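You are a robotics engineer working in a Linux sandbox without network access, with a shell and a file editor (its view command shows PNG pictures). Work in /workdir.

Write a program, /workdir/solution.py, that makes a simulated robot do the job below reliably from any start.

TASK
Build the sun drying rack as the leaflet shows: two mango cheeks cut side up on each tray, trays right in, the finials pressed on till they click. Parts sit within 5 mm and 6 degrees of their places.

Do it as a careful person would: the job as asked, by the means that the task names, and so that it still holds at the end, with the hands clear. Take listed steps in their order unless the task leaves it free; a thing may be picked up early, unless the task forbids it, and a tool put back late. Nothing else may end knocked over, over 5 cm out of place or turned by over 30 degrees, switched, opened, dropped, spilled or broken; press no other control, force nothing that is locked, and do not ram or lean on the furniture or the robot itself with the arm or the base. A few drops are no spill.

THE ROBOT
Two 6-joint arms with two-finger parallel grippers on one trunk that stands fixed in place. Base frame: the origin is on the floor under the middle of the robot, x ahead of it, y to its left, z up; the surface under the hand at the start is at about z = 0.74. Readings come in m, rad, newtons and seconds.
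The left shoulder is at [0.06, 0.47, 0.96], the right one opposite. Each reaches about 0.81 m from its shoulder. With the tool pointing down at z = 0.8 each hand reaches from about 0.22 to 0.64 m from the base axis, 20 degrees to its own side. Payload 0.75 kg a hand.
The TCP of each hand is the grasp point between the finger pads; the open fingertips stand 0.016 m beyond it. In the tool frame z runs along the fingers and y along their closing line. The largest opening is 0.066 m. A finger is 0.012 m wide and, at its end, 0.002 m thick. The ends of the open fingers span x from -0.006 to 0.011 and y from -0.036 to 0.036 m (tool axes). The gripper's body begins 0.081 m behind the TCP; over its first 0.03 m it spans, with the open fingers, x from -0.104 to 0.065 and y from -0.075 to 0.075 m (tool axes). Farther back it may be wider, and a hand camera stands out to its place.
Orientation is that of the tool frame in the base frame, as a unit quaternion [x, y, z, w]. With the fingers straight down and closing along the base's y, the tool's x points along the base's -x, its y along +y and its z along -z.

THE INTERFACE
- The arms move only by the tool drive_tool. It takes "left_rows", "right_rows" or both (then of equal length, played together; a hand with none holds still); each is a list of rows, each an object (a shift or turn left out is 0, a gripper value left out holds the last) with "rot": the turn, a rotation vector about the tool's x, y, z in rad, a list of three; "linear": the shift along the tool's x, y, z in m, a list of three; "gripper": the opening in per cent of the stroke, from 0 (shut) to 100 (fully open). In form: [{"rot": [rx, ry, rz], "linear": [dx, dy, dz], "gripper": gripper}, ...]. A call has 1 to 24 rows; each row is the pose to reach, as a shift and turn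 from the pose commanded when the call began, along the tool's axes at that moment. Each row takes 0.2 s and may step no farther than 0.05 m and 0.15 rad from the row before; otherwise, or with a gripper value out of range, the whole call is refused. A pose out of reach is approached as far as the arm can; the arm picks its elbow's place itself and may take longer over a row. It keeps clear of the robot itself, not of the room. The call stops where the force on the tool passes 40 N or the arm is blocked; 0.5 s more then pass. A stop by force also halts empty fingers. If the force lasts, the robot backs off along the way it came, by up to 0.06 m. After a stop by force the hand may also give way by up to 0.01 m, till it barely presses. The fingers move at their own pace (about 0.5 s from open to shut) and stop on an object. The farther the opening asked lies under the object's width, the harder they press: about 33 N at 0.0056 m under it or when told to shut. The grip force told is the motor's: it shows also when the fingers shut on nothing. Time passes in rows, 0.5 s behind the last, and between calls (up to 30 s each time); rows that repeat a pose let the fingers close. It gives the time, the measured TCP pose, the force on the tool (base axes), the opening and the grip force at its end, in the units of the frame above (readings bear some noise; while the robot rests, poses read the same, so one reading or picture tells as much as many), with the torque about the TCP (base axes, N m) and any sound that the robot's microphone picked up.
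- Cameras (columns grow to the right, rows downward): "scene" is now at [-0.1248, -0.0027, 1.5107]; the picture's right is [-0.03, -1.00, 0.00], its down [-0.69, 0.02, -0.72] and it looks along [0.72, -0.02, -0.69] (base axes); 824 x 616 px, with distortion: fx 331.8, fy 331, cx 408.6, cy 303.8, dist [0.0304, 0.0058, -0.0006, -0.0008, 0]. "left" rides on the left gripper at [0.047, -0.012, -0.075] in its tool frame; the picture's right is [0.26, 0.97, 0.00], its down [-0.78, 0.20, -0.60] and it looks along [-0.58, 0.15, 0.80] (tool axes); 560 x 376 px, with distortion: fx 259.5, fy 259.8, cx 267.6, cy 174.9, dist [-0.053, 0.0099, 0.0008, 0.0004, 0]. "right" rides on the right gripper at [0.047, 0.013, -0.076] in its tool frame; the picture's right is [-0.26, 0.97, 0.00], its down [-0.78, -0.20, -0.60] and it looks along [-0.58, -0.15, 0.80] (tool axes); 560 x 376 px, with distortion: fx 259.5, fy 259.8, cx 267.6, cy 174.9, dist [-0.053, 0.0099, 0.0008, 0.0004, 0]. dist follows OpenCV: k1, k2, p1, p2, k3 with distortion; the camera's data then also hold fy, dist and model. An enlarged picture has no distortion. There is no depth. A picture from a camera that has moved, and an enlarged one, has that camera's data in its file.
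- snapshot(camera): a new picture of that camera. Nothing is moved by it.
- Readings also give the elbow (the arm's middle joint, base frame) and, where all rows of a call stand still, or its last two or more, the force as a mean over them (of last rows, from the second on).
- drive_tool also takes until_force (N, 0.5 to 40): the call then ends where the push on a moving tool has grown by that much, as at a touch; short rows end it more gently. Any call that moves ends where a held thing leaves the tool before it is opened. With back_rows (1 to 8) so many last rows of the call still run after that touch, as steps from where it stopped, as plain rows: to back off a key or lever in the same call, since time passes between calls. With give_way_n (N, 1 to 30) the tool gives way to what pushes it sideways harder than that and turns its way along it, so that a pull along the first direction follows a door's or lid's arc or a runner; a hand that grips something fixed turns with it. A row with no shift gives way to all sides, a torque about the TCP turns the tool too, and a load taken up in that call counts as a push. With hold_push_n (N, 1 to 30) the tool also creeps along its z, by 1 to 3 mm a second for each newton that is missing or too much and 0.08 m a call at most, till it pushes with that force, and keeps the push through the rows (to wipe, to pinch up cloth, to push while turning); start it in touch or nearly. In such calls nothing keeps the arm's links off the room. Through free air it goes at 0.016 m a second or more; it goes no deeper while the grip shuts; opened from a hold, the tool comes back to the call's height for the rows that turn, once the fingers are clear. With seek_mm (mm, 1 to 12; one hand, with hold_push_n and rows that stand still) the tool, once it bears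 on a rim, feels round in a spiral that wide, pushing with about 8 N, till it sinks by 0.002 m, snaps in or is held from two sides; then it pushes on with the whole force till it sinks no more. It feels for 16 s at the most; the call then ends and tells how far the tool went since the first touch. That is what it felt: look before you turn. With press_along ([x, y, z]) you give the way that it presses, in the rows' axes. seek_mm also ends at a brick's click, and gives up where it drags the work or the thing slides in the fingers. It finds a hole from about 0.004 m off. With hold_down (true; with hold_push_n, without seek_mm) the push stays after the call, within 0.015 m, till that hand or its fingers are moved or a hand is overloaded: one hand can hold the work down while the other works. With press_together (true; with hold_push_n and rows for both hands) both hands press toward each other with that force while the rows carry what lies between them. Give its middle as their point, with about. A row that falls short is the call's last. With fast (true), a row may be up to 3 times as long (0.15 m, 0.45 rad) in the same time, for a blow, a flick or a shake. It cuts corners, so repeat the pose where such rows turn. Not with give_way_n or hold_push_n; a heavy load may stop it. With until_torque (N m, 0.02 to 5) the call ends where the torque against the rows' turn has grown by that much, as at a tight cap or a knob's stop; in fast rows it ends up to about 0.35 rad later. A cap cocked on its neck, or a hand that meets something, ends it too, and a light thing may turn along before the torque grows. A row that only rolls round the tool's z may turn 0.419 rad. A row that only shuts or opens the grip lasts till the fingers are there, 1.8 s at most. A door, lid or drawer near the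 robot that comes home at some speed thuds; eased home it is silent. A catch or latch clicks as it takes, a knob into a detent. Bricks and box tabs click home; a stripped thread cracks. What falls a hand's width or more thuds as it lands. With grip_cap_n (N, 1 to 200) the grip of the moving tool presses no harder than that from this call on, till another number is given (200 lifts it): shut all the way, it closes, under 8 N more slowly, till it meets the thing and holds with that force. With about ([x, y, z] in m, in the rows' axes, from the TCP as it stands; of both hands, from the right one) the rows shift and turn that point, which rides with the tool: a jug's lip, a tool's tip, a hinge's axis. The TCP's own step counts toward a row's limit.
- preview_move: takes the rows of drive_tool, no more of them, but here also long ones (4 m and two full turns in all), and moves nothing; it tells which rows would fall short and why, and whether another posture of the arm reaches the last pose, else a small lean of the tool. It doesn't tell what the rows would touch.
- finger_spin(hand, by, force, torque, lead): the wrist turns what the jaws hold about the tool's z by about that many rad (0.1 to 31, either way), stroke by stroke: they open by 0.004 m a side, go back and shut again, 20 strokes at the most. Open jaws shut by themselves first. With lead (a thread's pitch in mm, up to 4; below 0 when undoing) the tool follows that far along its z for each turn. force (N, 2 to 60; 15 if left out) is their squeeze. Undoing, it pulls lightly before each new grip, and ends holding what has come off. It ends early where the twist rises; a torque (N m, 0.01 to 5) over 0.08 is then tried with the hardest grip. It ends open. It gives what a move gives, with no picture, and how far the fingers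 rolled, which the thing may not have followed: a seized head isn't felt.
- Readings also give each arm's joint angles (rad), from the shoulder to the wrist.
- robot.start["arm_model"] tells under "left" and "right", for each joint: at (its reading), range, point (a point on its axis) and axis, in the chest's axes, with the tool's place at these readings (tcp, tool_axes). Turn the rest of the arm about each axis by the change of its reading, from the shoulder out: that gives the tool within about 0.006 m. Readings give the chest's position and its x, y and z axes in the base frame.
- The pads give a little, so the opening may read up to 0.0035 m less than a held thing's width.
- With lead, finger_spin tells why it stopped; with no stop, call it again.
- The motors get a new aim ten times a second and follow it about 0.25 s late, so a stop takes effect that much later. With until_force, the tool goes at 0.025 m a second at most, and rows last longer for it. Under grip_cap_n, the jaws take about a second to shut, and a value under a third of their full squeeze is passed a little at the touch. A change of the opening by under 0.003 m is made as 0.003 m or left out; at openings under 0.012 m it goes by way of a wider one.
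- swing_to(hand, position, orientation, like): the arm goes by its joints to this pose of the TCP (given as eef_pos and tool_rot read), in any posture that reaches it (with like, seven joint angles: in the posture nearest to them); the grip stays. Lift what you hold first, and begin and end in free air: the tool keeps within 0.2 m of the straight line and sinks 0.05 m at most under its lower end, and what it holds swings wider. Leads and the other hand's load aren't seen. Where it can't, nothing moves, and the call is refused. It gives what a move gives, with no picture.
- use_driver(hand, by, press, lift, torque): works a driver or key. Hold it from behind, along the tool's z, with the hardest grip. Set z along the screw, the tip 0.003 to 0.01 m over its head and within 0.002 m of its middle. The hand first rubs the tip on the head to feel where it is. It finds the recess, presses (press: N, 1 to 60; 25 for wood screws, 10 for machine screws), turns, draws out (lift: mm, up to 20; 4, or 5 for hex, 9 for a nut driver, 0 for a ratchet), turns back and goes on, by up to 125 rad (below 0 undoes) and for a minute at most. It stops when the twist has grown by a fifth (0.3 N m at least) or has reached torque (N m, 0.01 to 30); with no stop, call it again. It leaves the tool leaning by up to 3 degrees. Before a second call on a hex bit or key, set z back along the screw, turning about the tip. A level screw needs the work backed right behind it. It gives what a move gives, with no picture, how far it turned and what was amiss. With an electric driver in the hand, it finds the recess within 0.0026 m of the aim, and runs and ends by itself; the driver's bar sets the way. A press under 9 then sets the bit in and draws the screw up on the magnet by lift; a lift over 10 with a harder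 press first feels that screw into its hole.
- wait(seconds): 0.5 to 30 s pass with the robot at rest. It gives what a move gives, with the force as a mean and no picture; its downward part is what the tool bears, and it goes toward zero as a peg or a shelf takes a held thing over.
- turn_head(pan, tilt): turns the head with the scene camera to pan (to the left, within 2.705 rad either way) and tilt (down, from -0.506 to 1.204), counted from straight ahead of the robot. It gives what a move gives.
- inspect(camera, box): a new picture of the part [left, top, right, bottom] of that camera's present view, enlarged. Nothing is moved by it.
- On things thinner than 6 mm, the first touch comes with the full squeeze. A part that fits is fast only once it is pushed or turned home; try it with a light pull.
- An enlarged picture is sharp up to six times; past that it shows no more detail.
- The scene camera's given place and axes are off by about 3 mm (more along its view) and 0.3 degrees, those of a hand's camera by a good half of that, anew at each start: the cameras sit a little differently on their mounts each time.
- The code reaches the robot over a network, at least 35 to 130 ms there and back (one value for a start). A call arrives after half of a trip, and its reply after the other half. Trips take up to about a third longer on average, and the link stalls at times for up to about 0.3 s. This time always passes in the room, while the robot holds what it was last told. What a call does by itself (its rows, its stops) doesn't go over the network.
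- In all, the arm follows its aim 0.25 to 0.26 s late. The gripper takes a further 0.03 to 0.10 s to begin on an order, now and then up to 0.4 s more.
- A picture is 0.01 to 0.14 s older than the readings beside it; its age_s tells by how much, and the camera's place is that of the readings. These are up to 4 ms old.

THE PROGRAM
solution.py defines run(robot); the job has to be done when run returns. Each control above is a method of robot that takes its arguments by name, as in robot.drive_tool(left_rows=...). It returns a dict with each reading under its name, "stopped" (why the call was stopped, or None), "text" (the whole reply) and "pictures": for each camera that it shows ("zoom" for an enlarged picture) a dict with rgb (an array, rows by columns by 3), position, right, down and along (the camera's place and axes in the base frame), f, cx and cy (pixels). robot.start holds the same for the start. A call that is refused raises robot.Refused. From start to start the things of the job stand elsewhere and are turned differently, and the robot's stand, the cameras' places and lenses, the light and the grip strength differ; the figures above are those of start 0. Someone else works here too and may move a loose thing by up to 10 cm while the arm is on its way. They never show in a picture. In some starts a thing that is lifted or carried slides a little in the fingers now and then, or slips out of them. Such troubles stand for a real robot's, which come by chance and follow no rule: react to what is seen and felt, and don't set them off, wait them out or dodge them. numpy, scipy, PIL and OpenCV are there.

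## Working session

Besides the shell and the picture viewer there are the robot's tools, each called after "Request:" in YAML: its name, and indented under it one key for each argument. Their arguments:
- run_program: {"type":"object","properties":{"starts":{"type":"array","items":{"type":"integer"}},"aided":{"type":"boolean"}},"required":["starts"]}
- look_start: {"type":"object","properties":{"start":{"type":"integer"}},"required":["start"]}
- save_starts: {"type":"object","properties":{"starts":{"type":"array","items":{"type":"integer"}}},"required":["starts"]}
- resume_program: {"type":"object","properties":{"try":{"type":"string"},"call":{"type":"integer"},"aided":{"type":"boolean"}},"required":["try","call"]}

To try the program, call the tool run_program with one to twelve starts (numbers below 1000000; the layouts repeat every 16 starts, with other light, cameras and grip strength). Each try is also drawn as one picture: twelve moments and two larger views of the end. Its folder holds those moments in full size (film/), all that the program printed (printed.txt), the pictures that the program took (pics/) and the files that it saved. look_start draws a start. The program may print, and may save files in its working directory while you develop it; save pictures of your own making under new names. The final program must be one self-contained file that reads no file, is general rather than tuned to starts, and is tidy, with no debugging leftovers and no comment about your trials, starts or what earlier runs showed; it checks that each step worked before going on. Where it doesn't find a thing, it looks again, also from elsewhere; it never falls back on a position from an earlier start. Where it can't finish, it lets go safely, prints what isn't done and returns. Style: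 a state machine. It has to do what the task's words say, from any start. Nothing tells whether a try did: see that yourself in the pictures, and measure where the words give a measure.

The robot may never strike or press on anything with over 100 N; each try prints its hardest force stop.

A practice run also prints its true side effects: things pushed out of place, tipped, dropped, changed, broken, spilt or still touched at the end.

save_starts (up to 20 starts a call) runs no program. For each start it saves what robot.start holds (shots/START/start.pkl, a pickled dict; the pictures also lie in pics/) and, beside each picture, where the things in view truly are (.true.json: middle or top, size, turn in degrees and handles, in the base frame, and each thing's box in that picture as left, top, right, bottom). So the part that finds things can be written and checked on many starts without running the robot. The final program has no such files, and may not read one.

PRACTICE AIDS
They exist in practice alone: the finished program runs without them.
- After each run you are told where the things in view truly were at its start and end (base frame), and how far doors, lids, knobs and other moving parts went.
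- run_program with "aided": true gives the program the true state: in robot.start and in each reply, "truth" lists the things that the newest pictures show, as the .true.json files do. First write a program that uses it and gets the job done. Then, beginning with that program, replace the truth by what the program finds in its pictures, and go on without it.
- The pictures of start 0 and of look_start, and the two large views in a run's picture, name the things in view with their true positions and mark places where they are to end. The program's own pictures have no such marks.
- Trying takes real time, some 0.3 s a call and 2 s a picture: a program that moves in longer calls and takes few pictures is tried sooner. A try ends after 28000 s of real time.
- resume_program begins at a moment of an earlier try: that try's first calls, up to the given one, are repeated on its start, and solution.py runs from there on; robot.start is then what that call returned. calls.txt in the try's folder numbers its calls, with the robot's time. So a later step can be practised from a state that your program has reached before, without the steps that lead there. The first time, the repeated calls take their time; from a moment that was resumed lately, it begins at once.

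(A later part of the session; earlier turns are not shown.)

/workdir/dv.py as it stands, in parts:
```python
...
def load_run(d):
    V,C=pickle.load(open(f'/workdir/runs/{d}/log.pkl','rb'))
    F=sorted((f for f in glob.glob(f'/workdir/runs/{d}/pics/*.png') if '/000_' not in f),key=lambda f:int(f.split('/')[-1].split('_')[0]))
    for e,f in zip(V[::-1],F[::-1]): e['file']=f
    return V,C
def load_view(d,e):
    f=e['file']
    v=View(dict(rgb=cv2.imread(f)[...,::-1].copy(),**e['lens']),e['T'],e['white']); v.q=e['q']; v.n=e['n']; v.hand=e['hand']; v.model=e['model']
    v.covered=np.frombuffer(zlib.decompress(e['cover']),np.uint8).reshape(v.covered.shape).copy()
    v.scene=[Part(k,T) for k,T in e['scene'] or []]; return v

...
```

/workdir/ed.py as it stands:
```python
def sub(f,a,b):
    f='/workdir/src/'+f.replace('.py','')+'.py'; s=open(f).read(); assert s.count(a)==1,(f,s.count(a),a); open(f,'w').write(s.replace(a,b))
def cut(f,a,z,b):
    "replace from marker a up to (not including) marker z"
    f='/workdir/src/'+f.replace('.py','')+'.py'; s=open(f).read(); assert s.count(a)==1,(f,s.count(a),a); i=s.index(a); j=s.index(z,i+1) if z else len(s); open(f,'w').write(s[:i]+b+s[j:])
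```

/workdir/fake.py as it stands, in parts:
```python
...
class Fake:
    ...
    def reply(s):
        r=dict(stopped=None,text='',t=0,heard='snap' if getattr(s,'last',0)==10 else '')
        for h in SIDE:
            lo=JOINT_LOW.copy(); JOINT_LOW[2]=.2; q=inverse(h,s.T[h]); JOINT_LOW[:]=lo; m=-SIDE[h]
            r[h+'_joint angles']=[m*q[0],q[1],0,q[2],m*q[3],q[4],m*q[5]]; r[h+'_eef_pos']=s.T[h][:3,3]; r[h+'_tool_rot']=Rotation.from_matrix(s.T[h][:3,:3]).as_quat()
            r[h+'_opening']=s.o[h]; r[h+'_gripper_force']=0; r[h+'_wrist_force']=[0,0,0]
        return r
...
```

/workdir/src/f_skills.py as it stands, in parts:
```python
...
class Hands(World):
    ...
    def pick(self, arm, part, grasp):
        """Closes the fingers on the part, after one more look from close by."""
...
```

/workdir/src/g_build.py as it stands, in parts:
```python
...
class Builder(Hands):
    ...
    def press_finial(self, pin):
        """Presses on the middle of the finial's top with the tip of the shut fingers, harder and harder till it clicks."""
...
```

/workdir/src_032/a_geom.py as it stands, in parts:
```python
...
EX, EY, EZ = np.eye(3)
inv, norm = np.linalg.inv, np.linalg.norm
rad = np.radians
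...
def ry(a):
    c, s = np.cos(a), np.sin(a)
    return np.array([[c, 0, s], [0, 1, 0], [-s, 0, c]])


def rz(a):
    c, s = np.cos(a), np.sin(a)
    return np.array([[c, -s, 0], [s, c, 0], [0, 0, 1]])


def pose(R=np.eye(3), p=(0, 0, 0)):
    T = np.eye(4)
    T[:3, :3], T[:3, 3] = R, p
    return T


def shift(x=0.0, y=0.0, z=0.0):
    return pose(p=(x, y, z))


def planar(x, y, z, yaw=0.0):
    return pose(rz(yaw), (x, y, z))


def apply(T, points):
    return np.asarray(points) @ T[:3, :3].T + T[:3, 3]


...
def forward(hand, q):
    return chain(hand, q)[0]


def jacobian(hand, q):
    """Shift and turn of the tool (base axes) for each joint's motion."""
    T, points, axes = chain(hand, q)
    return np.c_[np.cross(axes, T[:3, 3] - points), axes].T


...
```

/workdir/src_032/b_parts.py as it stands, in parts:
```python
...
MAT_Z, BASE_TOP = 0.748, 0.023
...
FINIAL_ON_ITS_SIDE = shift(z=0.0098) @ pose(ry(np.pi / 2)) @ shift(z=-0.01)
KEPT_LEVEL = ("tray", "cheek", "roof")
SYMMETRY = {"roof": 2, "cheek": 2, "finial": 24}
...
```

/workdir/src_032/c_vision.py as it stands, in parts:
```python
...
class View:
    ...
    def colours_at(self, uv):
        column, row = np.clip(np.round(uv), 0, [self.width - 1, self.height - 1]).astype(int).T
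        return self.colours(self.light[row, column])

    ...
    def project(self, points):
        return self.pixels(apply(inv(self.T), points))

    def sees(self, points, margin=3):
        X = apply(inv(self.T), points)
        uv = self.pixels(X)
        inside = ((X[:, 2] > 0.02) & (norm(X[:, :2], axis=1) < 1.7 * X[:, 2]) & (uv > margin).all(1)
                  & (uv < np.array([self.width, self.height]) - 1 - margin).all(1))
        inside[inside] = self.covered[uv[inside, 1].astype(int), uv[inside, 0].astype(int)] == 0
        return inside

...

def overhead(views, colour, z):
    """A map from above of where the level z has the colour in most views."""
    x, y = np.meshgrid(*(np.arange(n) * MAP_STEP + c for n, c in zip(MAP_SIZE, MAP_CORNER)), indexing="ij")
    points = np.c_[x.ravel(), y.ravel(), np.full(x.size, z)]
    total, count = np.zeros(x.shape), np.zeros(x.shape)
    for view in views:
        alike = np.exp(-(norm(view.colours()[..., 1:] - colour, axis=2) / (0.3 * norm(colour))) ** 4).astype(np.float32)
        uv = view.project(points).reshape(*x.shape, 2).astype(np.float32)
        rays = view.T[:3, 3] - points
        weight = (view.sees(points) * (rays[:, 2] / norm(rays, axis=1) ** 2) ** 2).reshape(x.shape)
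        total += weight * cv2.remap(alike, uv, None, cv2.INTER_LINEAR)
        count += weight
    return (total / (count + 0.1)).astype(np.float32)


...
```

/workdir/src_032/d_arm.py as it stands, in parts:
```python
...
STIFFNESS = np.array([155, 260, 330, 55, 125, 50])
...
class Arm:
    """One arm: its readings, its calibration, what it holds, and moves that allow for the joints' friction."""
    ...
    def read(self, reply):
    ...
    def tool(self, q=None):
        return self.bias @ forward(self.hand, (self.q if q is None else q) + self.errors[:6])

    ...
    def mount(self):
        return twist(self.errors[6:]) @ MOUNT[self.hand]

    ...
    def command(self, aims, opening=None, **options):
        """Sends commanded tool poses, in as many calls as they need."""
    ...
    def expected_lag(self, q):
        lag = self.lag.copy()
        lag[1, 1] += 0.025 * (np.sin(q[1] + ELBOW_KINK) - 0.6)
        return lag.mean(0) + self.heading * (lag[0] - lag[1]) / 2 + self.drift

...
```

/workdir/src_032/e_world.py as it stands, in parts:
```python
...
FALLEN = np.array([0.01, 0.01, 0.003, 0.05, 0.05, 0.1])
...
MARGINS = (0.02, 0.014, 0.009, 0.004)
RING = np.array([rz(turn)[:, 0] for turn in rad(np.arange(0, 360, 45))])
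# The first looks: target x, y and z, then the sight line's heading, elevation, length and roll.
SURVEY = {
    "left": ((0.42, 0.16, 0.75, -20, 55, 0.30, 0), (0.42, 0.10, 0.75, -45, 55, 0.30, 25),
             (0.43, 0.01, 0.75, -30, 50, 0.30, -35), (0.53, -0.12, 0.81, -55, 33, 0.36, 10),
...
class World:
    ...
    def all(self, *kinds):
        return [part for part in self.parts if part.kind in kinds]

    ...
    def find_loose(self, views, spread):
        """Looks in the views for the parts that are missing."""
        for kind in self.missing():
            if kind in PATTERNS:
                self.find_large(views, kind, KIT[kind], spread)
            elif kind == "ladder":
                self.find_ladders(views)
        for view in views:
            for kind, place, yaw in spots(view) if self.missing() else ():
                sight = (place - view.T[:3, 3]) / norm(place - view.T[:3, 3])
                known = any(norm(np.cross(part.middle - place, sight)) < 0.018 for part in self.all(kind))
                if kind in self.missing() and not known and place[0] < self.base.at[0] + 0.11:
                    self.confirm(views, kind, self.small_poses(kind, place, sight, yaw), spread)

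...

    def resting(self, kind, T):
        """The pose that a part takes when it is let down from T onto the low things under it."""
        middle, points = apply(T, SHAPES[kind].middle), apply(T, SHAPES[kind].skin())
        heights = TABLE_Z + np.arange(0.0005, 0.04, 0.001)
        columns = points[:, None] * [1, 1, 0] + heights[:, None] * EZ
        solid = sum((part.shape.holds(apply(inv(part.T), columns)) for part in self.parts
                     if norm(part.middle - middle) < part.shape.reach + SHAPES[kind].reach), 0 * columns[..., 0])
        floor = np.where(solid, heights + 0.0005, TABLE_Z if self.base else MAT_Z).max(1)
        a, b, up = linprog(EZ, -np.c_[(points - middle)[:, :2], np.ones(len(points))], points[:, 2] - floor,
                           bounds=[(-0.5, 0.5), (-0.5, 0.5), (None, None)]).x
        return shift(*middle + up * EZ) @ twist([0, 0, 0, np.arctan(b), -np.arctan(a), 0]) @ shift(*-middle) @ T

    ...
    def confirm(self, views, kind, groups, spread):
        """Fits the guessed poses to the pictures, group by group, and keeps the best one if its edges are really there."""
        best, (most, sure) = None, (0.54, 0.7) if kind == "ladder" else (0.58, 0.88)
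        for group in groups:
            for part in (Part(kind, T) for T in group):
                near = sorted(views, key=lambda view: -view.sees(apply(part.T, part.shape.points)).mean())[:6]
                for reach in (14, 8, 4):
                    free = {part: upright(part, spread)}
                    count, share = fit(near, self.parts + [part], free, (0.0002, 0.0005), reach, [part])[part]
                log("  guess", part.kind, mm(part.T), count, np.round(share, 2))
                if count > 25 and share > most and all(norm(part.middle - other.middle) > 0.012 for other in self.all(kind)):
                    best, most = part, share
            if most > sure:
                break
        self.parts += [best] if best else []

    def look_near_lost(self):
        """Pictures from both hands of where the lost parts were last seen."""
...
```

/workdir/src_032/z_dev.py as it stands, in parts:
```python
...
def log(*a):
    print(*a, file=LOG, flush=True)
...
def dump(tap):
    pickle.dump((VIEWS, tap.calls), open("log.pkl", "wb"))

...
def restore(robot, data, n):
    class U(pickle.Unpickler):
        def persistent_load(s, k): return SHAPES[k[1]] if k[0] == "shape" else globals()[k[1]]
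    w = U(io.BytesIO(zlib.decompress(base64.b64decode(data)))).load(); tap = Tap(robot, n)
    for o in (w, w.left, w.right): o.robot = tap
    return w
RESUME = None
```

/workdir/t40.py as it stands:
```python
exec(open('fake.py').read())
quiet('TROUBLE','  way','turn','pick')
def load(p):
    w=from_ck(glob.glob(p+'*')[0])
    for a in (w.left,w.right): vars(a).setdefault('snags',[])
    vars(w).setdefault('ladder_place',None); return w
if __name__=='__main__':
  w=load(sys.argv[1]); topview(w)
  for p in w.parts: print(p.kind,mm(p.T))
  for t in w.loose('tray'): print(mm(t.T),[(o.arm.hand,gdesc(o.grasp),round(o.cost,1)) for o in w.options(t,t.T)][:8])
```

View /workdir/pics/a.png

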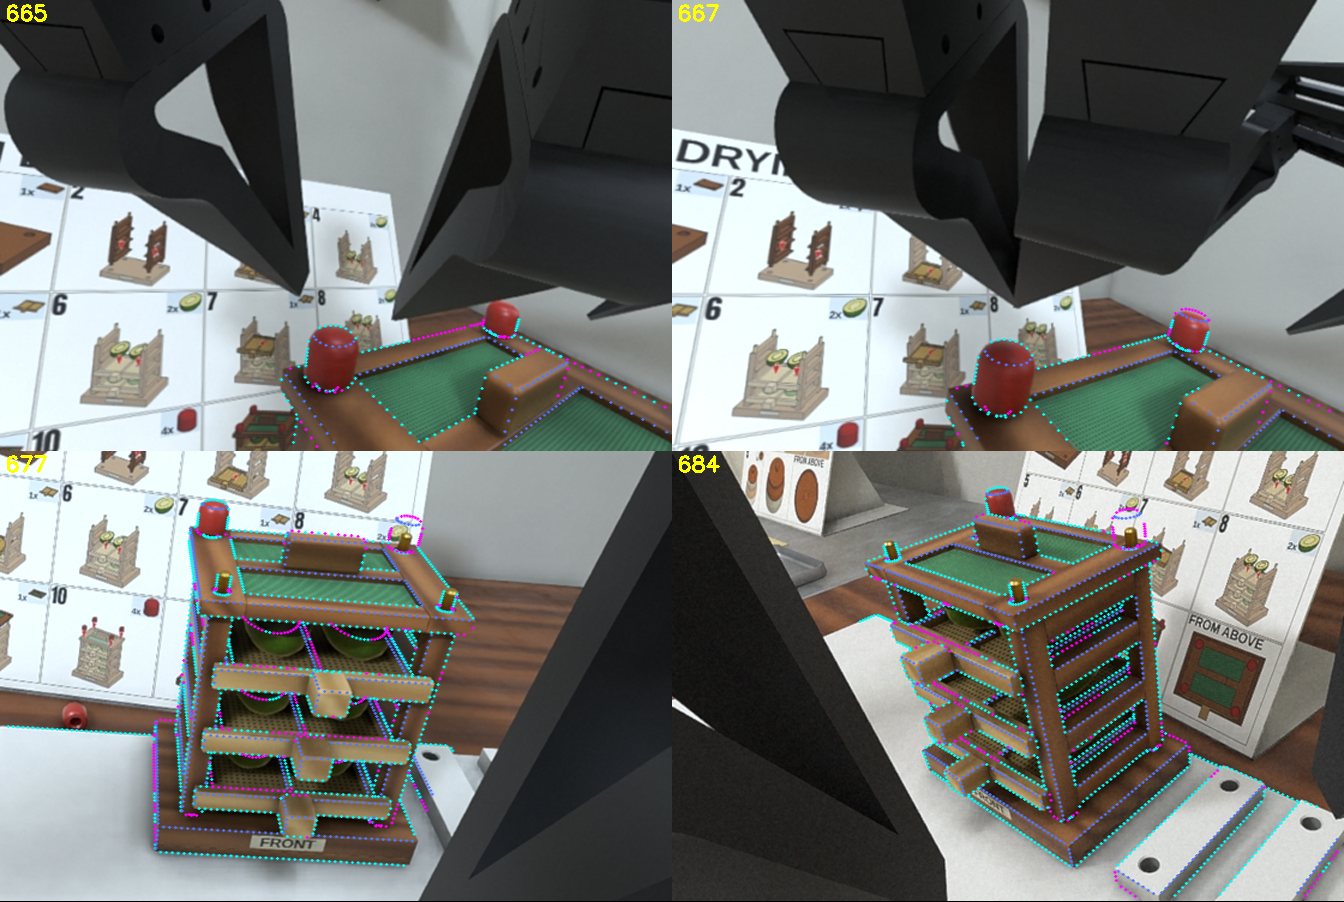

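```bash
cd /workdir && cat > t43.py <<'E'
import re,glob,sys,numpy as np
num=lambda s:[float(x) for x in re.findall(r'-?\d+\.\d+',s)]
for d in sorted(sum((glob.glob(f'runs/{p}_start*') for p in sys.argv[1:]),[])):
    try: L=open(d+'/log.txt').read().split('\n')
    except: continue
    out=[]
    for l in L:
        if l.startswith('press '): v=num(l); out.append(f"\n {d[5:]} {l.split()[1][0]} {'F' if v[0]>0 else 'N'}{'L' if v[1]>0 else 'R'} lean{v[2]:.0f}"); t=None
        elif l.startswith('  touch'): t=num(l)
        elif 'heard' in l and 'pop' in l: out.append(' POP')
        elif l.startswith('  pressed'):
            v=num(l); f=l.split()[1]; ok=l.split()[2]=='True'
            out.append(f" |{'' if t is None else 't%.1f'%t[1]} {f}{'*' if ok else ''} y{v[1]:.1f} fw{(v[2]-v[0])*.707:.1f} dn{(v[2]+v[0])*.707:.1f}"); t=None
    print(''.join(out),end='')
E
python3 t43.py 030 033 | awk '{print}' | cut -c1-170 | sort -k2,3 -s | awk '{$1=substr($1,10); print}'
```

```text
32 l FL lean223 | 13* y0.7 fw0.1 dn0.5
33 l FL lean222 | 13* y-0.5 fw-0.4 dn0.8
34 l FL lean222 | 13* y0.5 fw-0.3 dn0.1
37 l FL lean219 | 13* y-0.3 fw0.1 dn0.0
38 l FL lean221 | 13 y1.8 fw0.4 dn-1.5 | 19* y1.2 fw-0.4 dn-0.4
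39 l FL lean222 | 13* y1.0 fw-1.0 dn-1.6
41 l FL lean222 | 13* y0.5 fw0.8 dn-0.1
43 l FL lean222 | 13* y1.7 fw-0.6 dn0.1
80 l FL lean223 |t-1.1 13* y-0.2 fw1.1 dn-0.1
81 l FL lean222 |t-1.1 13* y-1.4 fw0.3 dn0.8
82 l FL lean222 |t-0.1 13* y0.8 fw-1.2 dn1.1
85 l FL lean219 |t0.5 13* y0.1 fw0.8 dn-1.1
86 l FL lean223 POP |t-1.1 13 y-5.6 fw-1.1 dn18.2
86 l FL lean222 |t0.6 13 y-5.9 fw1.8 dn1.2 POP |t0.1 19 y-5.0 fw0.8 dn4.1
86 l FL lean222 |t0.6 13 y0.1 fw0.1 dn-0.6 | 19 y0.1 fw-1.8 dn-1.1 | 25 y0.5 fw-1.4 dn-0.6 | 30 y2.3 fw-1.1 dn-1.3
86 l FL lean221 |t-0.4 13 y0.3 fw0.0 dn-0.0 | 19 y0.4 fw-0.8 dn-0.1 | 25 y-2.8 fw0.7 dn0.0 |t-0.3 30 y-0.5 fw-1.0 dn-0.1
86 l FL lean221 |t-0.9 13 y-1.7 fw0.9 dn-0.4 | 19 y-1.8 fw0.5 dn-0.2 | 25 y-1.6 fw1.4 dn0.4 | 30 y-0.2 fw1.6 dn0.5
87 l FL lean222 |t0.5 13* y-0.1 fw0.8 dn-1.1
97 l FL lean222 |t1.5 13* y0.6 fw0.9 dn0.1
34 l NL lean223 | 13* y-0.1 fw0.0 dn0.8
37 l NL lean222 | 13* y0.0 fw0.4 dn0.1
38 l NL lean222 | 13* y0.4 fw0.5 dn0.6
41 l NL lean222 | 13 y-1.1 fw-0.3 dn-1.1 | 19* y-0.3 fw-0.5 dn-0.1
85 l NL lean222 |t0.4 13* y1.5 fw0.0 dn-0.4
35 r FL lean222 | 13 y0.8 fw0.4 dn-1.0 | 19* y0.4 fw-0.3 dn-0.8
36 r FL lean223 | 13 y-4.8 fw2.1 dn0.9 | 19* y-5.1 fw2.2 dn1.2
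42 r FL lean221 | 13* y1.5 fw-0.2 dn0.4
83 r FL lean222 |t0.7 13* y0.9 fw0.3 dn-0.8
84 r FL lean222 |t-0.4 13* y0.5 fw1.6 dn-0.6
90 r FL lean222 |t-0.7 13* y-1.1 fw0.9 dn0.1
93 r FL lean222 |t0.9 13* y1.0 fw0.1 dn-0.4
94 r FL lean222 |t-1.7 13* y-2.0 fw1.1 dn1.1
32 r FR lean222 | 13 y1.2 fw-0.4 dn-1.1 | 19 y1.0 fw0.6 dn-0.8 | 25* y-0.8 fw-0.1 dn-0.6
33 r FR lean222 | 13* y-0.3 fw-0.3 dn0.7
34 r FR lean222 | 13 y-0.7 fw1.0 dn-0.6 | 19* y-1.0 fw0.4 dn-0.3
35 r FR lean222 | 13* y0.3 fw-0.5 dn-0.2
36 r FR lean222 | 13 y-1.0 fw1.3 dn-1.6 | 19* y-1.2 fw0.4 dn-0.2
37 r FR lean222 | 13* y-1.5 fw-0.1 dn0.0
38 r FR lean221 | 13* y-1.1 fw0.0 dn0.7
39 r FR lean222 | 13* y-0.5 fw1.6 dn1.0
41 r FR lean222 | 13* y-1.0 fw0.0 dn-0.1
42 r FR lean222 | 13* y0.1 fw0.5 dn-0.6
43 r FR lean222 | 13* y-3.7 fw0.6 dn-0.7
80 r FR lean223 |t-0.6 13* y-0.5 fw0.4 dn-0.5
81 r FR lean223 |t-0.4 13 y-1.5 fw1.6 dn0.6 |t-0.9 19* y-1.4 fw1.5 dn1.6
82 r FR lean222 |t-0.6 13* y-1.7 fw0.4 dn-0.3
83 r FR lean222 |t0.2 13* y0.2 fw-0.5 dn-0.1
84 r FR lean222 |t0.5 13* y-0.8 fw0.9 dn-0.6
85 r FR lean222 |t-0.5 13* y-0.1 fw0.6 dn-0.6
86 r FR lean223 |t1.8 13* y0.7 fw-1.1 dn2.0
86 r FR lean222 |t-0.5 13 y-0.5 fw0.2 dn0.2 | 19* y-1.4 fw-1.4 dn1.6
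87 r FR lean222 |t0.0 13* y-0.4 fw0.8 dn-0.6
90 r FR lean222 |t-0.6 13* y-0.2 fw-0.2 dn-0.4
93 r FR lean222 |t1.2 13 y0.6 fw0.8 dn-1.2 | 19* y0.1 fw1.0 dn0.1
94 r FR lean222 |t0.6 13 y0.5 fw1.1 dn-0.8 | 19* y-0.2 fw0.7 dn0.0
97 r FR lean223 |t-0.5 13 y-1.5 fw1.0 dn-0.1 | 19* y-1.6 fw0.4 dn0.7
32 r NL lean223 | 13 y0.6 fw1.6 dn-1.1 | 19* y-0.7 fw0.3 dn-0.3
33 r NL lean222 | 13* y-3.0 fw1.1 dn0.9
35 r NL lean222 | 13* y-0.3 fw0.1 dn0.6
36 r NL lean223 | 13* y-1.8 fw1.6 dn0.4
39 r NL lean223 | 13* y-1.2 fw1.6 dn1.3
42 r NL lean223 | 13 y-1.2 fw2.3 dn-0.9 | 19* y-2.2 fw2.1 dn0.4
43 r NL lean223 | 13* y-1.3 fw0.5 dn0.5
80 r NL lean223 |t-0.6 13 y-1.7 fw0.6 dn-0.4 | 19* y-2.9 fw0.2 dn0.5
81 r NL lean222 |t0.0 13* y-0.3 fw-0.3 dn1.0
82 r NL lean222 |t-0.5 13* y0.0 fw0.8 dn0.9
83 r NL lean222 |t-0.9 13* y-1.7 fw2.1 dn-0.5
84 r NL lean222 |t0.7 13* y-1.9 fw1.2 dn-0.6
87 r NL lean222 |t-0.4 13 y-0.0 fw-0.1 dn-1.2 | 19* y-0.5 fw-0.3 dn-0.3
90 r NL lean222 |t0.1 13 y-0.5 fw0.8 dn-1.6 | 19* y-1.2 fw0.1 dn-0.4
93 r NL lean222 |t-0.7 13* y-0.4 fw0.0 dn-0.4
94 r NL lean222 |t0.2 13* y0.2 fw0.6 dn1.6
97 r NL lean222 |t1.0 13* y0.1 fw-0.7 dn1.7
32 r NR lean223 | 13 y-0.5 fw0.0 dn-1.1 | 19 y-0.2 fw0.0 dn-0.7 | 25* y-1.1 fw-0.2 dn0.2
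33 r NR lean222 | 13* y0.1 fw-0.8 dn0.4
34 r NR lean222 | 13 y-2.2 fw3.3 dn-0.9 POP | 19 y-4.3 fw3.7 dn2.9 | 25 y-5.0 fw3.7 dn3.0 | 30 y-4.6 fw3.4 dn2.8
34 r NR lean221 | 13 y0.9 fw1.1 dn-1.3 | 19* y1.0 fw0.1 dn-0.1
35 r NR lean222 | 13* y-0.6 fw0.6 dn0.8
36 r NR lean223 | 13* y-1.2 fw0.6 dn-0.3
37 r NR lean222 | 13* y-1.2 fw1.1 dn-0.4
38 r NR lean222 | 13 y-0.9 fw0.8 dn0.6 | 19 y-1.9 fw1.2 dn0.8 | 25* y-1.9 fw0.9 dn1.6
39 r NR lean223 | 13* y-0.9 fw0.6 dn0.7
41 r NR lean222 | 13 y-0.9 fw1.7 dn-1.1 | 19* y-0.7 fw0.5 dn-0.1
42 r NR lean222 | 13* y-1.0 fw0.7 dn-0.3
43 r NR lean222 | 13* y-1.5 fw0.1 dn0.1
80 r NR lean223 |t0.2 13 y0.5 fw-0.4 dn-0.5 | 19* y-0.9 fw-0.1 dn0.3
81 r NR lean223 |t0.8 13* y-0.5 fw0.0 dn1.8
82 r NR lean223 |t0.3 13* y0.1 fw0.1 dn0.5
83 r NR lean222 |t0.3 13* y-0.5 fw0.8 dn-0.4
84 r NR lean222 |t-0.1 13* y-1.7 fw1.3 dn-0.3
85 r NR lean223 |t0.3 13* y-0.1 fw0.2 dn0.9
87 r NR lean222 |t-1.1 13* y-0.4 fw1.2 dn-0.2
90 r NR lean222 |t-1.6 13* y-0.7 fw1.5 dn0.6
93 r NR lean223 |t-0.4 13* y-0.6 fw0.8 dn0.1
94 r NR lean222 |t0.1 13* y-1.1 fw-0.3 dn1.6
97 r NR lean223 |t-0.6 13* y-0.3 fw0.0 dn1.0
```

```bash
cd /workdir && cat > t44.py <<'E'
exec(open('t40.py').read().split("if __name__")[0])
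for d in sorted(glob.glob('runs/033_start*')):
    V,C=load_run(d[5:]); cks=sorted(glob.glob(d+'/ck_*')); w=load(cks[-1][:-4]); R={c[0]:c[3] for c in C}; out={'left':[],'right':[]}
    for e in V:
        if not e['scene']: continue
        arm=getattr(w,e['hand']); tool=e['T']@inv(arm.mount())
        op=next(R[k][e['hand']+'_opening'] for k in range(e['n'],0,-1) if k in R and e['hand']+'_opening' in R[k])
        for k,T in e['scene']:
            if k=='finial' and op<.0205 and op>.015:
                p=apply(inv(tool)@T,[0,0,.0135])
                if norm(p-[0.002,0,.011])<.008: out[e['hand']].append(p[1]*1e3)
    print(d[5:],{h:(len(v),np.round(np.median(v),1),np.round(np.std(v),1),(getattr(w,h).errors[6:9]*1e3).round(1).tolist()) for h,v in out.items() if v})
E
python3 t44.py 2>&1 | sed 's/np.float64//g'
```

```text
033_start80 {'left': (8, (0.4), (0.3), [1.0, 2.2, -1.7]), 'right': (10, (-0.5), (0.4), [1.5, -0.1, 0.4])}
033_start81 {'left': (8, (0.4), (0.1), [-0.5, 2.6, -2.3]), 'right': (7, (0.3), (0.3), [2.0, 0.6, -1.9])}
033_start82 {'left': (7, (-0.1), (0.1), [-0.5, -1.2, -1.4]), 'right': (7, (0.8), (0.8), [2.7, 1.0, 2.3])}
033_start83 {'left': (5, (0.2), (0.2), [0.9, -0.9, -2.0]), 'right': (11, (0.5), (0.4), [0.2, -0.2, 1.9])}
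033_start84 {'left': (3, (0.6), (0.4), [0.8, -1.3, -1.5]), 'right': (14, (0.1), (0.2), [1.2, -0.0, 1.3])}
033_start85 {'left': (9, (-0.5), (0.5), [0.9, -0.0, -1.5]), 'right': (8, (-0.1), (0.2), [1.6, -0.6, 0.3])}
033_start86 {'left': (7, (-0.8), (0.1), [2.6, -1.0, -1.4]), 'right': (15, (0.9), (0.3), [-1.5, 0.6, 0.4])}
033_start87 {'left': (9, (0.1), (0.9), [1.4, 2.0, -1.4]), 'right': (43, (-0.1), (1.9), [1.8, 0.6, 4.0])}
033_start90 {'left': (7, (0.3), (0.3), [-0.5, -0.6, 2.3]), 'right': (6, (0.1), (0.3), [3.4, -1.4, -2.1])}
033_start93 {'left': (7, (-1.3), (1.0), [2.8, -2.6, -1.9]), 'right': (12, (-0.2), (0.4), [2.3, -0.6, 0.4])}
033_start94 {'left': (9, (-0.1), (0.4), [1.7, -0.8, -1.5]), 'right': (12, (-0.2), (0.3), [0.6, 1.7, -0.5])}
033_start97 {'left': (8, (0.6), (0.2), [-1.5, 1.1, 0.5]), 'right': (7, (0.3), (0.4), [1.2, 0.1, 0.5])}
```

```bash
cd /workdir && awk '/checkpoint .* set_finial/{f=1} f' runs/033_start87/log.txt | grep -v "fits\|guess\|at grasp\|closed" | sed "s/\['\[.*//; s/ base \[.*//" | cut -c1-130 | awk '/TROUBLE 754/{exit} 1' | tail -75
```

```text
  entered [-0.5 0.2 -0.4 | 0.3 1.7 -0.1] [9.6, 10.3, 2.0]
  measure 620 33 0.42 moved [0.9 0.2 -0.1 | 0.6 -2.0 0.3] bias [-1.7 0.3 0.1 | 0.0 0.0 -0.2]
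  entered [1.8 4.7 -0.9 | 1.1 -3.0 1.1] [4.6, 5.5, 10.5]
  measure 625 29 0.62 moved [3.8 2.8 2.1 | -0.0 -2.5 0.4] bias [1.1 0.8 0.3 | 0.1 -0.1 -0.1]
  align [4.0 2.4 3.2 | 0.4 -2.7 0.6] 
  measure 628 30 0.59 moved [-0.1 -0.1 -0.3 | -0.1 0.2 -0.0] bias [0.9 0.9 0.2 | 0.1 -0.0 0.0]
  align [0.0 -0.4 -1.2 | -0.3 0.3 -0.1] 
  measure 631 32 0.48 moved [-2.9 -1.7 -0.6 | -1.6 4.7 -0.6] bias [-1.5 1.7 1.6 | -0.1 -0.2 -0.7]
  entered [-0.3 -0.8 0.7 | -1.4 3.8 -0.5] [3.8, 5.9, 11.1]
  measure 634 33 0.48 moved [-0.2 -1.8 -0.6 | -0.3 -1.2 0.0] bias [-2.4 3.4 2.0 | -0.2 0.2 -0.8]
  entered [-0.3 -0.7 0.1 | 0.1 -1.5 0.0] [7.4, 9.3, 1.5]
  measure 637 33 0.49 moved [1.1 0.1 0.3 | 0.4 -1.8 0.2] bias [-1.4 3.8 1.3 | -0.1 -0.4 -0.6]
  entered [1.5 2.2 1.0 | 1.1 -2.5 0.3] [-11.3, -8.5, 4.4]
  measure 640 31 0.6 moved [2.2 0.1 0.8 | 1.6 -4.7 0.5] bias [0.2 2.0 0.9 | 0.1 -0.3 -0.3]
  entered [2.9 0.1 1.4 | 2.3 -5.7 0.7] [-8.5, -7.9, 5.2]
  measure 647 33 0.51 moved [-0.0 1.5 0.0 | 0.8 -0.5 0.1] bias [0.6 0.0 0.9 | -0.2 -0.3 -0.1]
  align [-0.2 0.8 -0.0 | 0.6 -0.4 -0.0] 
  measure 650 30 0.6 moved [-1.5 0.9 -0.4 | -0.1 1.8 -0.2] bias [-0.4 1.1 1.2 | -0.2 -0.2 -0.3]
  entered [-1.0 3.3 0.4 | 0.3 1.0 0.1] [0.3, 1.5, 8.3]
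  measure 653 32 0.55 moved [-0.1 -0.0 0.3 | 0.3 -1.0 0.1] bias [-0.5 -0.8 1.9 | -0.6 0.4 -0.3]
  entered [-0.2 1.5 0.6 | 0.4 -1.6 0.4] [10.0, 12.7, 2.4]
  measure 656 30 0.57 moved [-0.2 1.0 0.2 | 0.3 0.5 0.0] bias [-0.0 0.3 1.8 | -0.2 -0.0 -0.4]
  entered [0.2 2.5 0.6 | 0.6 -0.4 0.2] [-11.7, -9.1, 3.5]
  measure 659 31 0.53 moved [-0.9 -0.3 -0.4 | -0.4 1.4 -0.2] bias [-1.1 0.4 2.2 | -0.3 0.2 -0.4]
  entered [0.2 2.6 0.6 | -0.2 0.2 0.5] [6.3, 8.9, 12.8]
TROUBLE 660 the finial does not go into its place
== checkpoint 660 recover t 948.5 2166
   rss 316
== checkpoint 661 check_rack t 950.1 2169
  rack 666 [-0.3 0.6 0.0 | 0.0 -0.0 0.1] [('ladder', 133, 0.88, '[-0.3 -64.8 10.0 | -0.1 0.3 180.0]'), ('ladder', 321, 0.86, '[0.0
== checkpoint 666 put_back t 959.5 2190
  bare 668 77 77 0
  measure 671 19 0.68 moved [-1.0 -0.7 -0.0 | -0.9 3.1 -0.5] bias [-0.5 1.1 -0.9 | -0.3 0.4 0.1]
  lowered [0.7 2.0 0.9 | 0.2 -0.3 0.4] [-3.7, -6.7, 5.7]
  recheck 679 finial 31 0.77 [8.4 -1.1 0.0 | -0.0 0.0 0.5]
  put [9.1 0.9 0.0 | -0.0 0.0 0.9]
== checkpoint 679 set_finial t 981.4 2240
pick finial right grasp [-5.6 -1.5 23.5 | -18.3 139.0 6.7]
  recheck 681 finial 32 0.94 [-0.9 0.4 -0.0 | 0.0 -0.0 0.0]
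  measure 689 30 0.69 moved [-3.3 -0.3 3.1 | -10.0 3.7 0.2] bias [1.0 -0.2 1.1 | 0.1 0.1 0.1]
  measure 693 35 0.51 moved [-1.2 -0.3 -0.8 | -0.3 1.0 0.2] bias [-0.2 -0.4 1.0 | 0.0 -0.2 0.2]
  align [-1.6 -0.5 -2.0 | -0.1 1.1 0.1] 
  measure 699 33 0.66 moved [0.0 -0.0 0.3 | 0.0 -0.1 -0.0] bias [0.2 -0.3 0.9 | 0.1 -0.0 0.2]
  align [1.7 0.7 2.4 | 0.3 -0.4 -0.0] 
  measure 705 32 0.59 moved [0.4 0.1 0.2 | 0.3 -1.0 -0.2] bias [0.3 -0.3 1.3 | -0.0 -0.2 0.1]
  align [-0.0 -0.8 -2.1 | -0.0 -0.8 -0.1] 
  measure 708 33 0.61 moved [-0.0 -1.2 -0.5 | -0.3 -0.6 -0.0] bias [-0.1 0.8 1.2 | -0.0 -0.3 0.1]
  entered [0.4 -0.4 2.0 | 0.6 -1.5 0.0] [-8.1, -4.5, 6.7]
  measure 711 32 0.56 moved [-0.5 -1.7 -0.0 | 0.1 -0.0 0.1] bias [-0.4 2.8 1.8 | 0.0 -0.1 0.0]
  entered [0.3 0.1 1.7 | 1.0 -1.0 0.1] [-13.1, -8.6, 1.1]
  measure 714 34 0.56 moved [-0.2 0.0 -0.2 | -0.3 1.2 0.2] bias [0.0 3.0 0.7 | -0.2 -0.1 0.1]
  entered [-0.3 1.9 1.6 | 1.0 0.0 0.3] [-11.5, -8.6, 1.0]
  measure 717 34 0.45 moved [-1.6 -0.4 -1.0 | -0.7 2.3 0.4] bias [-1.0 3.6 -0.3 | -0.4 0.1 -0.4]
  entered [-0.5 2.4 0.7 | 1.2 1.1 0.9] [6.2, 6.8, 12.6]
  measure 722 31 0.56 moved [2.9 2.1 1.8 | 0.8 0.8 -0.1] bias [0.7 -0.4 0.7 | 0.1 -0.2 0.3]
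  align [2.3 4.8 1.7 | -0.2 0.9 -0.3] 
  measure 726 35 0.48 moved [-0.3 0.1 -0.5 | -0.1 0.6 0.1] bias [0.2 -0.8 0.4 | 0.1 -0.2 0.2]
  align [0.3 -0.0 0.3 | 0.0 0.6 -0.0] 
  measure 729 34 0.48 moved [-1.7 -0.4 -0.2 | -0.8 3.1 0.4] bias [-0.2 0.9 0.1 | -0.1 -0.1 -0.3]
  entered [-0.9 2.4 1.5 | -0.0 2.1 0.8] [4.9, 4.9, 10.6]
  measure 732 33 0.5 moved [-1.4 -0.3 -1.2 | -0.6 2.0 0.3] bias [-1.4 1.7 -0.3 | -0.0 -0.1 -0.6]
  entered [0.1 1.6 0.5 | 0.5 1.0 0.9] [5.4, 5.3, 11.1]
  measure 735 33 0.48 moved [-1.9 -0.4 0.1 | 0.1 2.1 0.3] bias [-1.2 2.2 -0.5 | -0.0 -0.3 -0.3]
  entered [-1.6 1.8 0.8 | 0.9 1.0 0.9] [6.2, 5.5, 10.0]
  measure 738 25 0.28 moved [-1.0 -0.3 0.2 | -0.5 1.9 0.3] bias [-1.5 1.8 -0.9 | 0.1 -0.1 -0.5]
TROUBLE 738 the finial is not seen in the fingers
== checkpoint 738 recover t 1027.1 2410
   rss 316
== checkpoint 739 check_rack t 1029.5 2421
  rack 744 [-0.6 0.7 0.0 | 0.0 -0.0 -0.0] [('ladder', 121, 0.87, '[-0.2 -64.5 9.9 | 0.2 -0.1 -179.9]'), ('ladder', 330, 0.87, '[-0
== checkpoint 744 put_back t 1040.4 2446
  bare 746 77 77 0
  measure 749 15 0.53 moved [0.4 0.1 0.2 | 0.7 -2.5 -0.3] bias [0.8 0.8 0.0 | -0.1 0.1 -0.0]
  lowered [2.0 -0.1 3.6 | 0.1 -0.2 -0.3] [-5.6, -9.4, 10.1]
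  recheck 754 finial 32 0.73 [12.3 0.4 0.0 | -0.0 0.0 0.5]
```

```bash
cd /workdir && for d in runs/030_start* runs/033_start*; do grep "  rack " $d/log.txt | tail -1 | python3 -c "
import sys,re
l=sys.stdin.read(); z=lambda k:[float(m.split()[2]) for m in re.findall(r\"\('\"+k+r\"', \d+, [\d.]+, '\[([^|]*)\",l)]
if z('roof'): print('$d'[9:],z('roof'),[round(f-z('roof')[0],1) for f in z('finial')],end='; ')"; done
```

```text
start32 [174.6] [9.8, 10.0, 9.8, 9.7]; start33 [174.1] [9.8, 9.4, 9.9, 9.5]; start34 [174.2] [9.7, 9.9, 9.3, 9.6]; start35 [174.1] [9.5, 10.4, 9.8, 9.1]; start36 [174.4] [9.8, 9.8, 9.8, 9.8]; start37 [174.7] [9.7, 9.6, 9.7, 9.6]; start38 [174.1] [9.8, 9.7, 9.8, 10.0]; start39 [174.8] [9.6, 9.8, 9.9, 9.8]; start41 [173.8] [9.6, 9.6, 9.7, 9.8]; start42 [174.4] [9.7, 9.7, 9.8, 9.8]; start43 [174.5] [10.0, 9.9, 9.6, 9.6]; start80 [174.6] [9.7, 9.7, 9.7, 9.8]; start81 [174.4] [9.9, 9.5, 10.0, 9.6]; start82 [174.2] [9.8, 9.9, 9.8, 9.7]; start83 [174.4] [9.6, 9.8, 9.6, 9.8]; start84 [174.4] [9.8, 9.9, 9.8, 9.9]; start85 [174.4] [9.9, 10.0, 10.0, 9.7]; start86 [174.2] [9.6, 10.6]; start87 [174.4] [9.5, 9.7, 9.7, 9.5]; start90 [174.3] [9.7, 9.9, 9.6, 9.9]; start93 [174.4] [10.1, 9.6, 9.6, 10.0]; start94 [174.1] [9.9, 9.5, 10.0, 9.5]; start97 [174.3] [10.0, 9.5, 9.9, 9.6]; 
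```

```bash
cd /workdir && awk '/checkpoint .* set_finial/{f=1} f' runs/033_start87/log.txt | sed "s/\['\[.*//; s/ base \[.*//" | cut -c1-130 | head -14; python3 -c "
from dv import *
V,C=load_run('033_start87'); print([(e['n'],e['hand']) for e in V if 585<e['n']<630 or 679<e['n']<710])"
```

```text
== checkpoint 564 set_finial t 828.6 1846
pick finial left grasp [4.8 -8.3 0.8 | -46.7 27.0 112.7]
  recheck 566 finial 26 0.88 [-0.3 -1.6 0.0 | -0.0 -0.0 -0.0]
  at grasp [-0.6 0.3 -1.5 | -0.2 0.1 -0.0]
  closed 0.0187 28.9 [-1.1 0.3 -0.8 | -0.3 0.1 0.1]
  bare 572 55 55 0
  measure 575 13 0.17 moved [0.1 0.1 0.0 | 0.5 0.3 -0.0] bias [0.4 2.4 0.0 | -0.2 0.2 -0.2]
  lowered [0.6 -1.3 0.7 | -0.2 0.1 0.0] [-9.8, 6.6, 6.2]
  recheck 581 finial 26 1.0 [1.2 0.7 4.3 | 0.0 -0.1 -0.0]
  put [1.1 0.6 5.0 | -0.1 0.1 -0.0]
pick finial right grasp [-6.5 -1.7 23.0 | -17.6 134.1 7.3]
   fits [(32, 0.69), (32, 0.66)]
  recheck 585 finial 32 0.69 [0.0 0.9 -0.9 | 0.1 0.0 0.0]
  at grasp [1.3 1.1 -0.5 | -0.0 0.0 1.2]
[(596, 'left'), (597, 'right'), (602, 'left'), (603, 'right'), (607, 'left'), (608, 'right'), (610, 'left'), (611, 'right'), (613, 'left'), (614, 'right'), (616, 'left'), (617, 'right'), (619, 'left'), (620, 'right'), (624, 'left'), (625, 'right'), (627, 'left'), (628, 'right'), (681, 'right'), (688, 'left'), (689, 'right'), (692, 'left'), (693, 'right'), (698, 'left'), (699, 'right'), (704, 'left'), (705, 'right'), (707, 'left'), (708, 'right')]
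```

```bash
cd /workdir && grep -n "guess finial" runs/033_start87/log.txt | cut -c1-100 | head -40; for d in runs/033_start*; do echo -n "$(awk '/checkpoint .* stand_ladder/{exit} /guess finial/{printf "%s/%s ", $(NF-1), $NF}' $d/log.txt | cut -c1-200)"; echo; done
```

```text
11:  guess finial [435.5 214.8 748.0 | -0.0 -0.0 1.4] 169 1.0
12:  guess finial [395.3 204.3 748.0 | -0.0 -0.0 -6.7] 181 1.0
13:  guess finial [430.0 45.6 748.0 | -0.0 -0.0 -51.1] 171 1.0
14:  guess finial [374.9 71.0 748.0 | 0.0 -0.0 -60.8] 161 0.86
15:  guess finial [366.6 73.6 755.8 | 14.1 89.2 -14.1] 177 0.6
16:  guess finial [366.8 65.4 755.8 | -34.2 85.2 34.2] 153 0.47
17:  guess finial [372.4 61.1 755.8 | -50.2 79.5 50.2] 171 0.46
18:  guess finial [381.7 64.7 755.8 | -101.6 40.9 101.6] 177 0.69
19:  guess finial [383.8 69.4 755.8 | -124.9 5.1 124.9] 172 0.56
20:  guess finial [382.2 78.4 755.8 | 106.4 35.0 -106.4] 140 0.51
21:  guess finial [372.0 79.9 755.8 | 52.0 78.7 -52.0] 180 0.68
22:  guess finial [367.2 75.8 755.8 | 25.8 87.3 -25.8] 174 0.66
23:  guess finial [373.8 71.8 767.0 | 5.5 179.9 -0.0] 161 0.88
470:  guess finial [419.5 -39.9 749.4 | 3.9 -2.5 -72.2] 111 0.75
471:  guess finial [410.9 -39.3 755.4 | 2.7 89.3 -2.8] 106 0.37
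472:  guess finial [412.0 -45.2 756.8 | -27.4 83.3 29.6] 108 0.27
473:  guess finial [421.5 -48.2 757.6 | -83.5 59.4 82.9] 116 0.39
474:  guess finial [426.7 -47.3 755.6 | -107.6 41.6 98.7] 112 0.56
475:  guess finial [429.7 -40.3 755.7 | -133.5 1.2 118.9] 111 0.49
476:  guess finial [427.7 -33.8 755.2 | 111.9 36.2 -103.4] 114 0.49
477:  guess finial [418.1 -31.6 756.3 | 60.7 69.3 -66.3] 116 0.38
478:  guess finial [412.2 -34.7 756.6 | 32.6 83.7 -33.7] 110 0.38
479:  guess finial [418.7 -40.4 765.5 | -0.2 178.4 3.3] 114 0.89
162/1.0 180/1.0 180/1.0 149/1.0 
179/0.99 141/1.0 172/0.99 164/1.0 
171/1.0 176/1.0 157/1.0 164/1.0 
170/1.0 180/1.0 170/1.0 163/1.0 
158/1.0 162/0.98 181/0.93 129/0.95 
188/0.94 173/0.96 170/0.95 178/0.85 154/0.53 144/0.47 180/0.68 183/0.77 146/0.39 147/0.56 155/0.66 172/0.77 157/0.71 175/0.92 175/0.89 
167/1.0 143/1.0 179/1.0 167/1.0 
169/1.0 181/1.0 171/1.0 161/0.86 177/0.6 153/0.47 171/0.46 177/0.69 172/0.56 140/0.51 180/0.68 174/0.66 161/0.88 
163/1.0 169/1.0 173/1.0 164/1.0 
174/0.99 178/1.0 180/0.95 143/1.0 
170/0.97 157/1.0 147/0.98 129/0.92 
171/0.99 142/1.0 150/0.99 159/1.0 
```

```bash
cd /workdir && cat > t45.py <<'E'
from dv import *
def bore(view,T):
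    "log brightness of the ring minus that of the middle, on the face that is up"
    ring=view.colours_at(view.project(apply(T,0.0075*RING)))[:,0]; mid=view.colours_at(view.project(apply(T,0.002*RING)))[:,0]
    return np.median(ring)-np.median(mid)
def test(d,lo,hi,pick):
    V,C=load_run(d); out={}
    for e in V:
        if not(lo<=e['n']<=hi) or not e['scene']: continue
        v=load_view(d,e)
        for p in pick(v):
            T=pose(ry(np.pi),p+0.02*EZ)
            if v.sees(apply(T,.01*RING)).all(): out.setdefault(tuple(p[:2].round(2)),[]).append(round(float(bore(v,T)),2))
    for k,x in out.items(): print(d,np.array(k),np.median(x).round(2),x)
ups=lambda v:[p.at*[1,1,0]+MAT_Z*EZ for p in v.scene if p.kind=='finial']
for d in ('033_start87','033_start85','033_start94'): test(d,0,60,ups)
test('033_start87',755,775,lambda v:[np.array([.4187,-.0404,MAT_Z])])
E
python3 t45.py; grep -n "guess finial\|INJECT\|TROUBLE" runs/031_start53/log.txt | tail -32 | cut -c1-90 | head -14
```

```text
033_start87 [0.43 0.22] 0.31 [0.33, 0.09, 0.29, 0.11, 0.37, 0.06, 0.35, 0.33]
033_start87 [0.39 0.2 ] -0.02 [0.13, -0.04, -0.13, -0.05, -0.02, 0.28, 0.25]
033_start87 [0.43 0.05] 0.38 [0.43, 0.41, -0.0, 0.19, 0.32, 0.37, 0.44, 0.37, 0.38, 0.49, 0.46]
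033_start87 [0.37 0.07] 0.26 [0.15, 0.1, -0.18, 0.38, 0.09, 0.43, 0.47, 0.41]
033_start85 [0.52 0.07] 0.44 [0.47, 0.46, 0.44, 0.24, 0.4, 0.38, 0.42, 0.44, 0.43, 0.51, 0.58]
033_start85 [0.49 0.16] 0.37 [0.37, 0.37, 0.4, 0.24, 0.43, 0.28, 0.39, 0.32, 0.35]
033_start85 [0.41 0.17] 0.19 [0.24, 0.16, 0.06, 0.22, 0.07, 0.4, 0.14, 0.39]
033_start85 [ 0.45 -0.01] 0.45 [0.48, 0.52, 0.34, 0.42, 0.45, 0.41, 0.59, 0.54, 0.4, 0.46, 0.39]
033_start94 [0.38 0.16] 0.22 [0.28, 0.05, 0.21, 0.24]
033_start94 [0.33 0.14] 0.09 [0.09, -0.15, 0.23, 0.07, 0.57]
033_start94 [0.38 0.1 ] 0.28 [0.28, 0.07, 0.34, 0.13, 0.41]
033_start94 [0.35 0.02] 0.28 [0.16, 0.36, 0.19, 0.5]
033_start87 [ 0.42 -0.04] 0.93 [0.76, 0.9, 0.93, 1.17, 1.21]
11:  guess finial [521.1 66.8 748.0 | -0.0 -0.0 -29.7] 187 1.0
12:  guess finial [491.2 159.4 748.0 | 0.0 -0.0 -14.6] 173 1.0
13:  guess finial [416.8 166.8 748.0 | -0.0 -0.0 -22.1] 169 1.0
14:  guess finial [454.5 -7.6 748.0 | -0.0 -0.0 -55.1] 184 1.0
92:INJECT 182 tray 1 [450.0 -81.2 801.7 | 0.7 -0.4 -89.6]
93:TROUBLE 184 the tray slipped (injected)
103:INJECT 207 tray 1 [453.8 -75.8 771.1 | -0.2 -0.3 -51.4]
104:TROUBLE 209 the tray slipped (injected)
194:INJECT 374 tray 1 [455.4 210.6 798.1 | 0.6 -0.1 -20.3]
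195:TROUBLE 376 the tray slipped (injected)
301:TROUBLE 573 the tray slipped out of the fingers
469:INJECT 858 finial 1 [502.4 57.9 813.8 | -0.5 -0.0 1.7]
470:TROUBLE 860 the finial slipped (injected)
473:  guess finial [523.3 27.4 750.0 | 0.7 -5.8 -59.8] 112 0.78
```

```bash
cd /workdir && python3 - <<'E'
from ed import *
sub('b_parts.py','''KEPT_LEVEL =''','''FINIAL_TURNED_OVER = shift(z=0.02) @ pose(ry(np.pi))
KEPT_LEVEL =''')
cut('e_world.py','''                    self.confirm(views, kind, self.small_poses''','''    def resting(self''','''                    self.find_small(views, kind, planar(*place, yaw), sight, spread)

    def find_small(self, views, kind, T, sight, spread):
        """Tries the poses that a small part may have if it shows at T on this sight line, the usual one first.

        Which way up a finial stands is told by its bore."""
        groups = [[T], [shift(*sight * up / sight[2]) @ T for up in (0.012, 0.024)]]
        may_be_tumbled = kind == "finial" and spread is FALLEN
        if may_be_tumbled:
            tumbled = [T @ planar(0, 0, 0, turn) @ FINIAL_ON_ITS_SIDE for turn in rad(np.arange(0, 360, 45))]
            groups.insert(1, [*tumbled, T @ FINIAL_TURNED_OVER])
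        part = self.confirm(views, kind, ([self.resting(kind, P) for P in group] for group in groups), spread)
        if part and may_be_tumbled and abs(part.T[2, 2]) > 0.85:
            over = part.T @ FINIAL_TURNED_OVER
            standing, upended = (part.T, over) if part.T[2, 2] > 0 else (over, part.T)
            part.T = upended if shows_bore(views, upended) else standing

''')
sub('e_world.py','''        self.parts += [best] if best else []
''','''        self.parts += [best] if best else []
        return best
''')
sub('c_vision.py','''def overhead(views''','''def shows_bore(views, T):
    """Whether the middle of a finial's underside, were it at T, is as much darker than its rim as the bore is."""
    rim, middle = apply(T, 0.0075 * RING), apply(T, 0.002 * RING)
    contrasts = [np.median(view.colours_at(view.project(rim))[:, 0] - view.colours_at(view.project(middle))[:, 0])
                 for view in views if view.sees(rim).all()]
    return bool(contrasts) and np.median(contrasts) > 0.62


def overhead(views''')
sub('e_world.py','''RING = np.array([rz(turn)[:, 0] for turn in rad(np.arange(0, 360, 45))])
''','')
sub('a_geom.py','''def pose(R=np.eye(3)''','''RING = np.array([rz(turn)[:, 0] for turn in rad(np.arange(0, 360, 45))])


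def pose(R=np.eye(3)''')
E
cat > src/x12.py <<'E'
# ---- experiment: stepwise press
def press(self, point, force):
    start, rest = self.tool(), self.goal - self.expected_lag(self.goal)
    J = jacobian(self.hand, self.q); J = J[:3] + np.cross(J[3:].T, point - start[:3, 3]).T
    C = J / STIFFNESS @ J.T
    log("  C", (C * 1e3).round(2).tolist())
    q0, push = self.q, np.zeros(3)
    for f in list(range(3, 20, 3)) + [12, 6, 0]:
        self.command([forward(self.hand, rest + J.T @ (push - f * EZ) / STIFFNESS)])
        drift = apply(self.tool() @ inv(start), point) - point
        print(f, (drift * 1e3).round(1), ((self.q - q0) * 1e3).round(0), self.reply.get("heard"), self.reply[self.hand + "_wrist_force"])
        push -= GAIN * np.linalg.solve(C, drift * [1, 1, 0])
    raise SystemExit
Arm.press = press
def run(robot):
    w = restore(robot, *RESUME); tap = w.robot
    try: w.press_finial(1)
    except SystemExit: pass
    dump(tap)
GAIN = 0
E
./mk.sh x12.py runs/033_start86/ck_0665_press_finial.pkl
```

```text
(no output)
```

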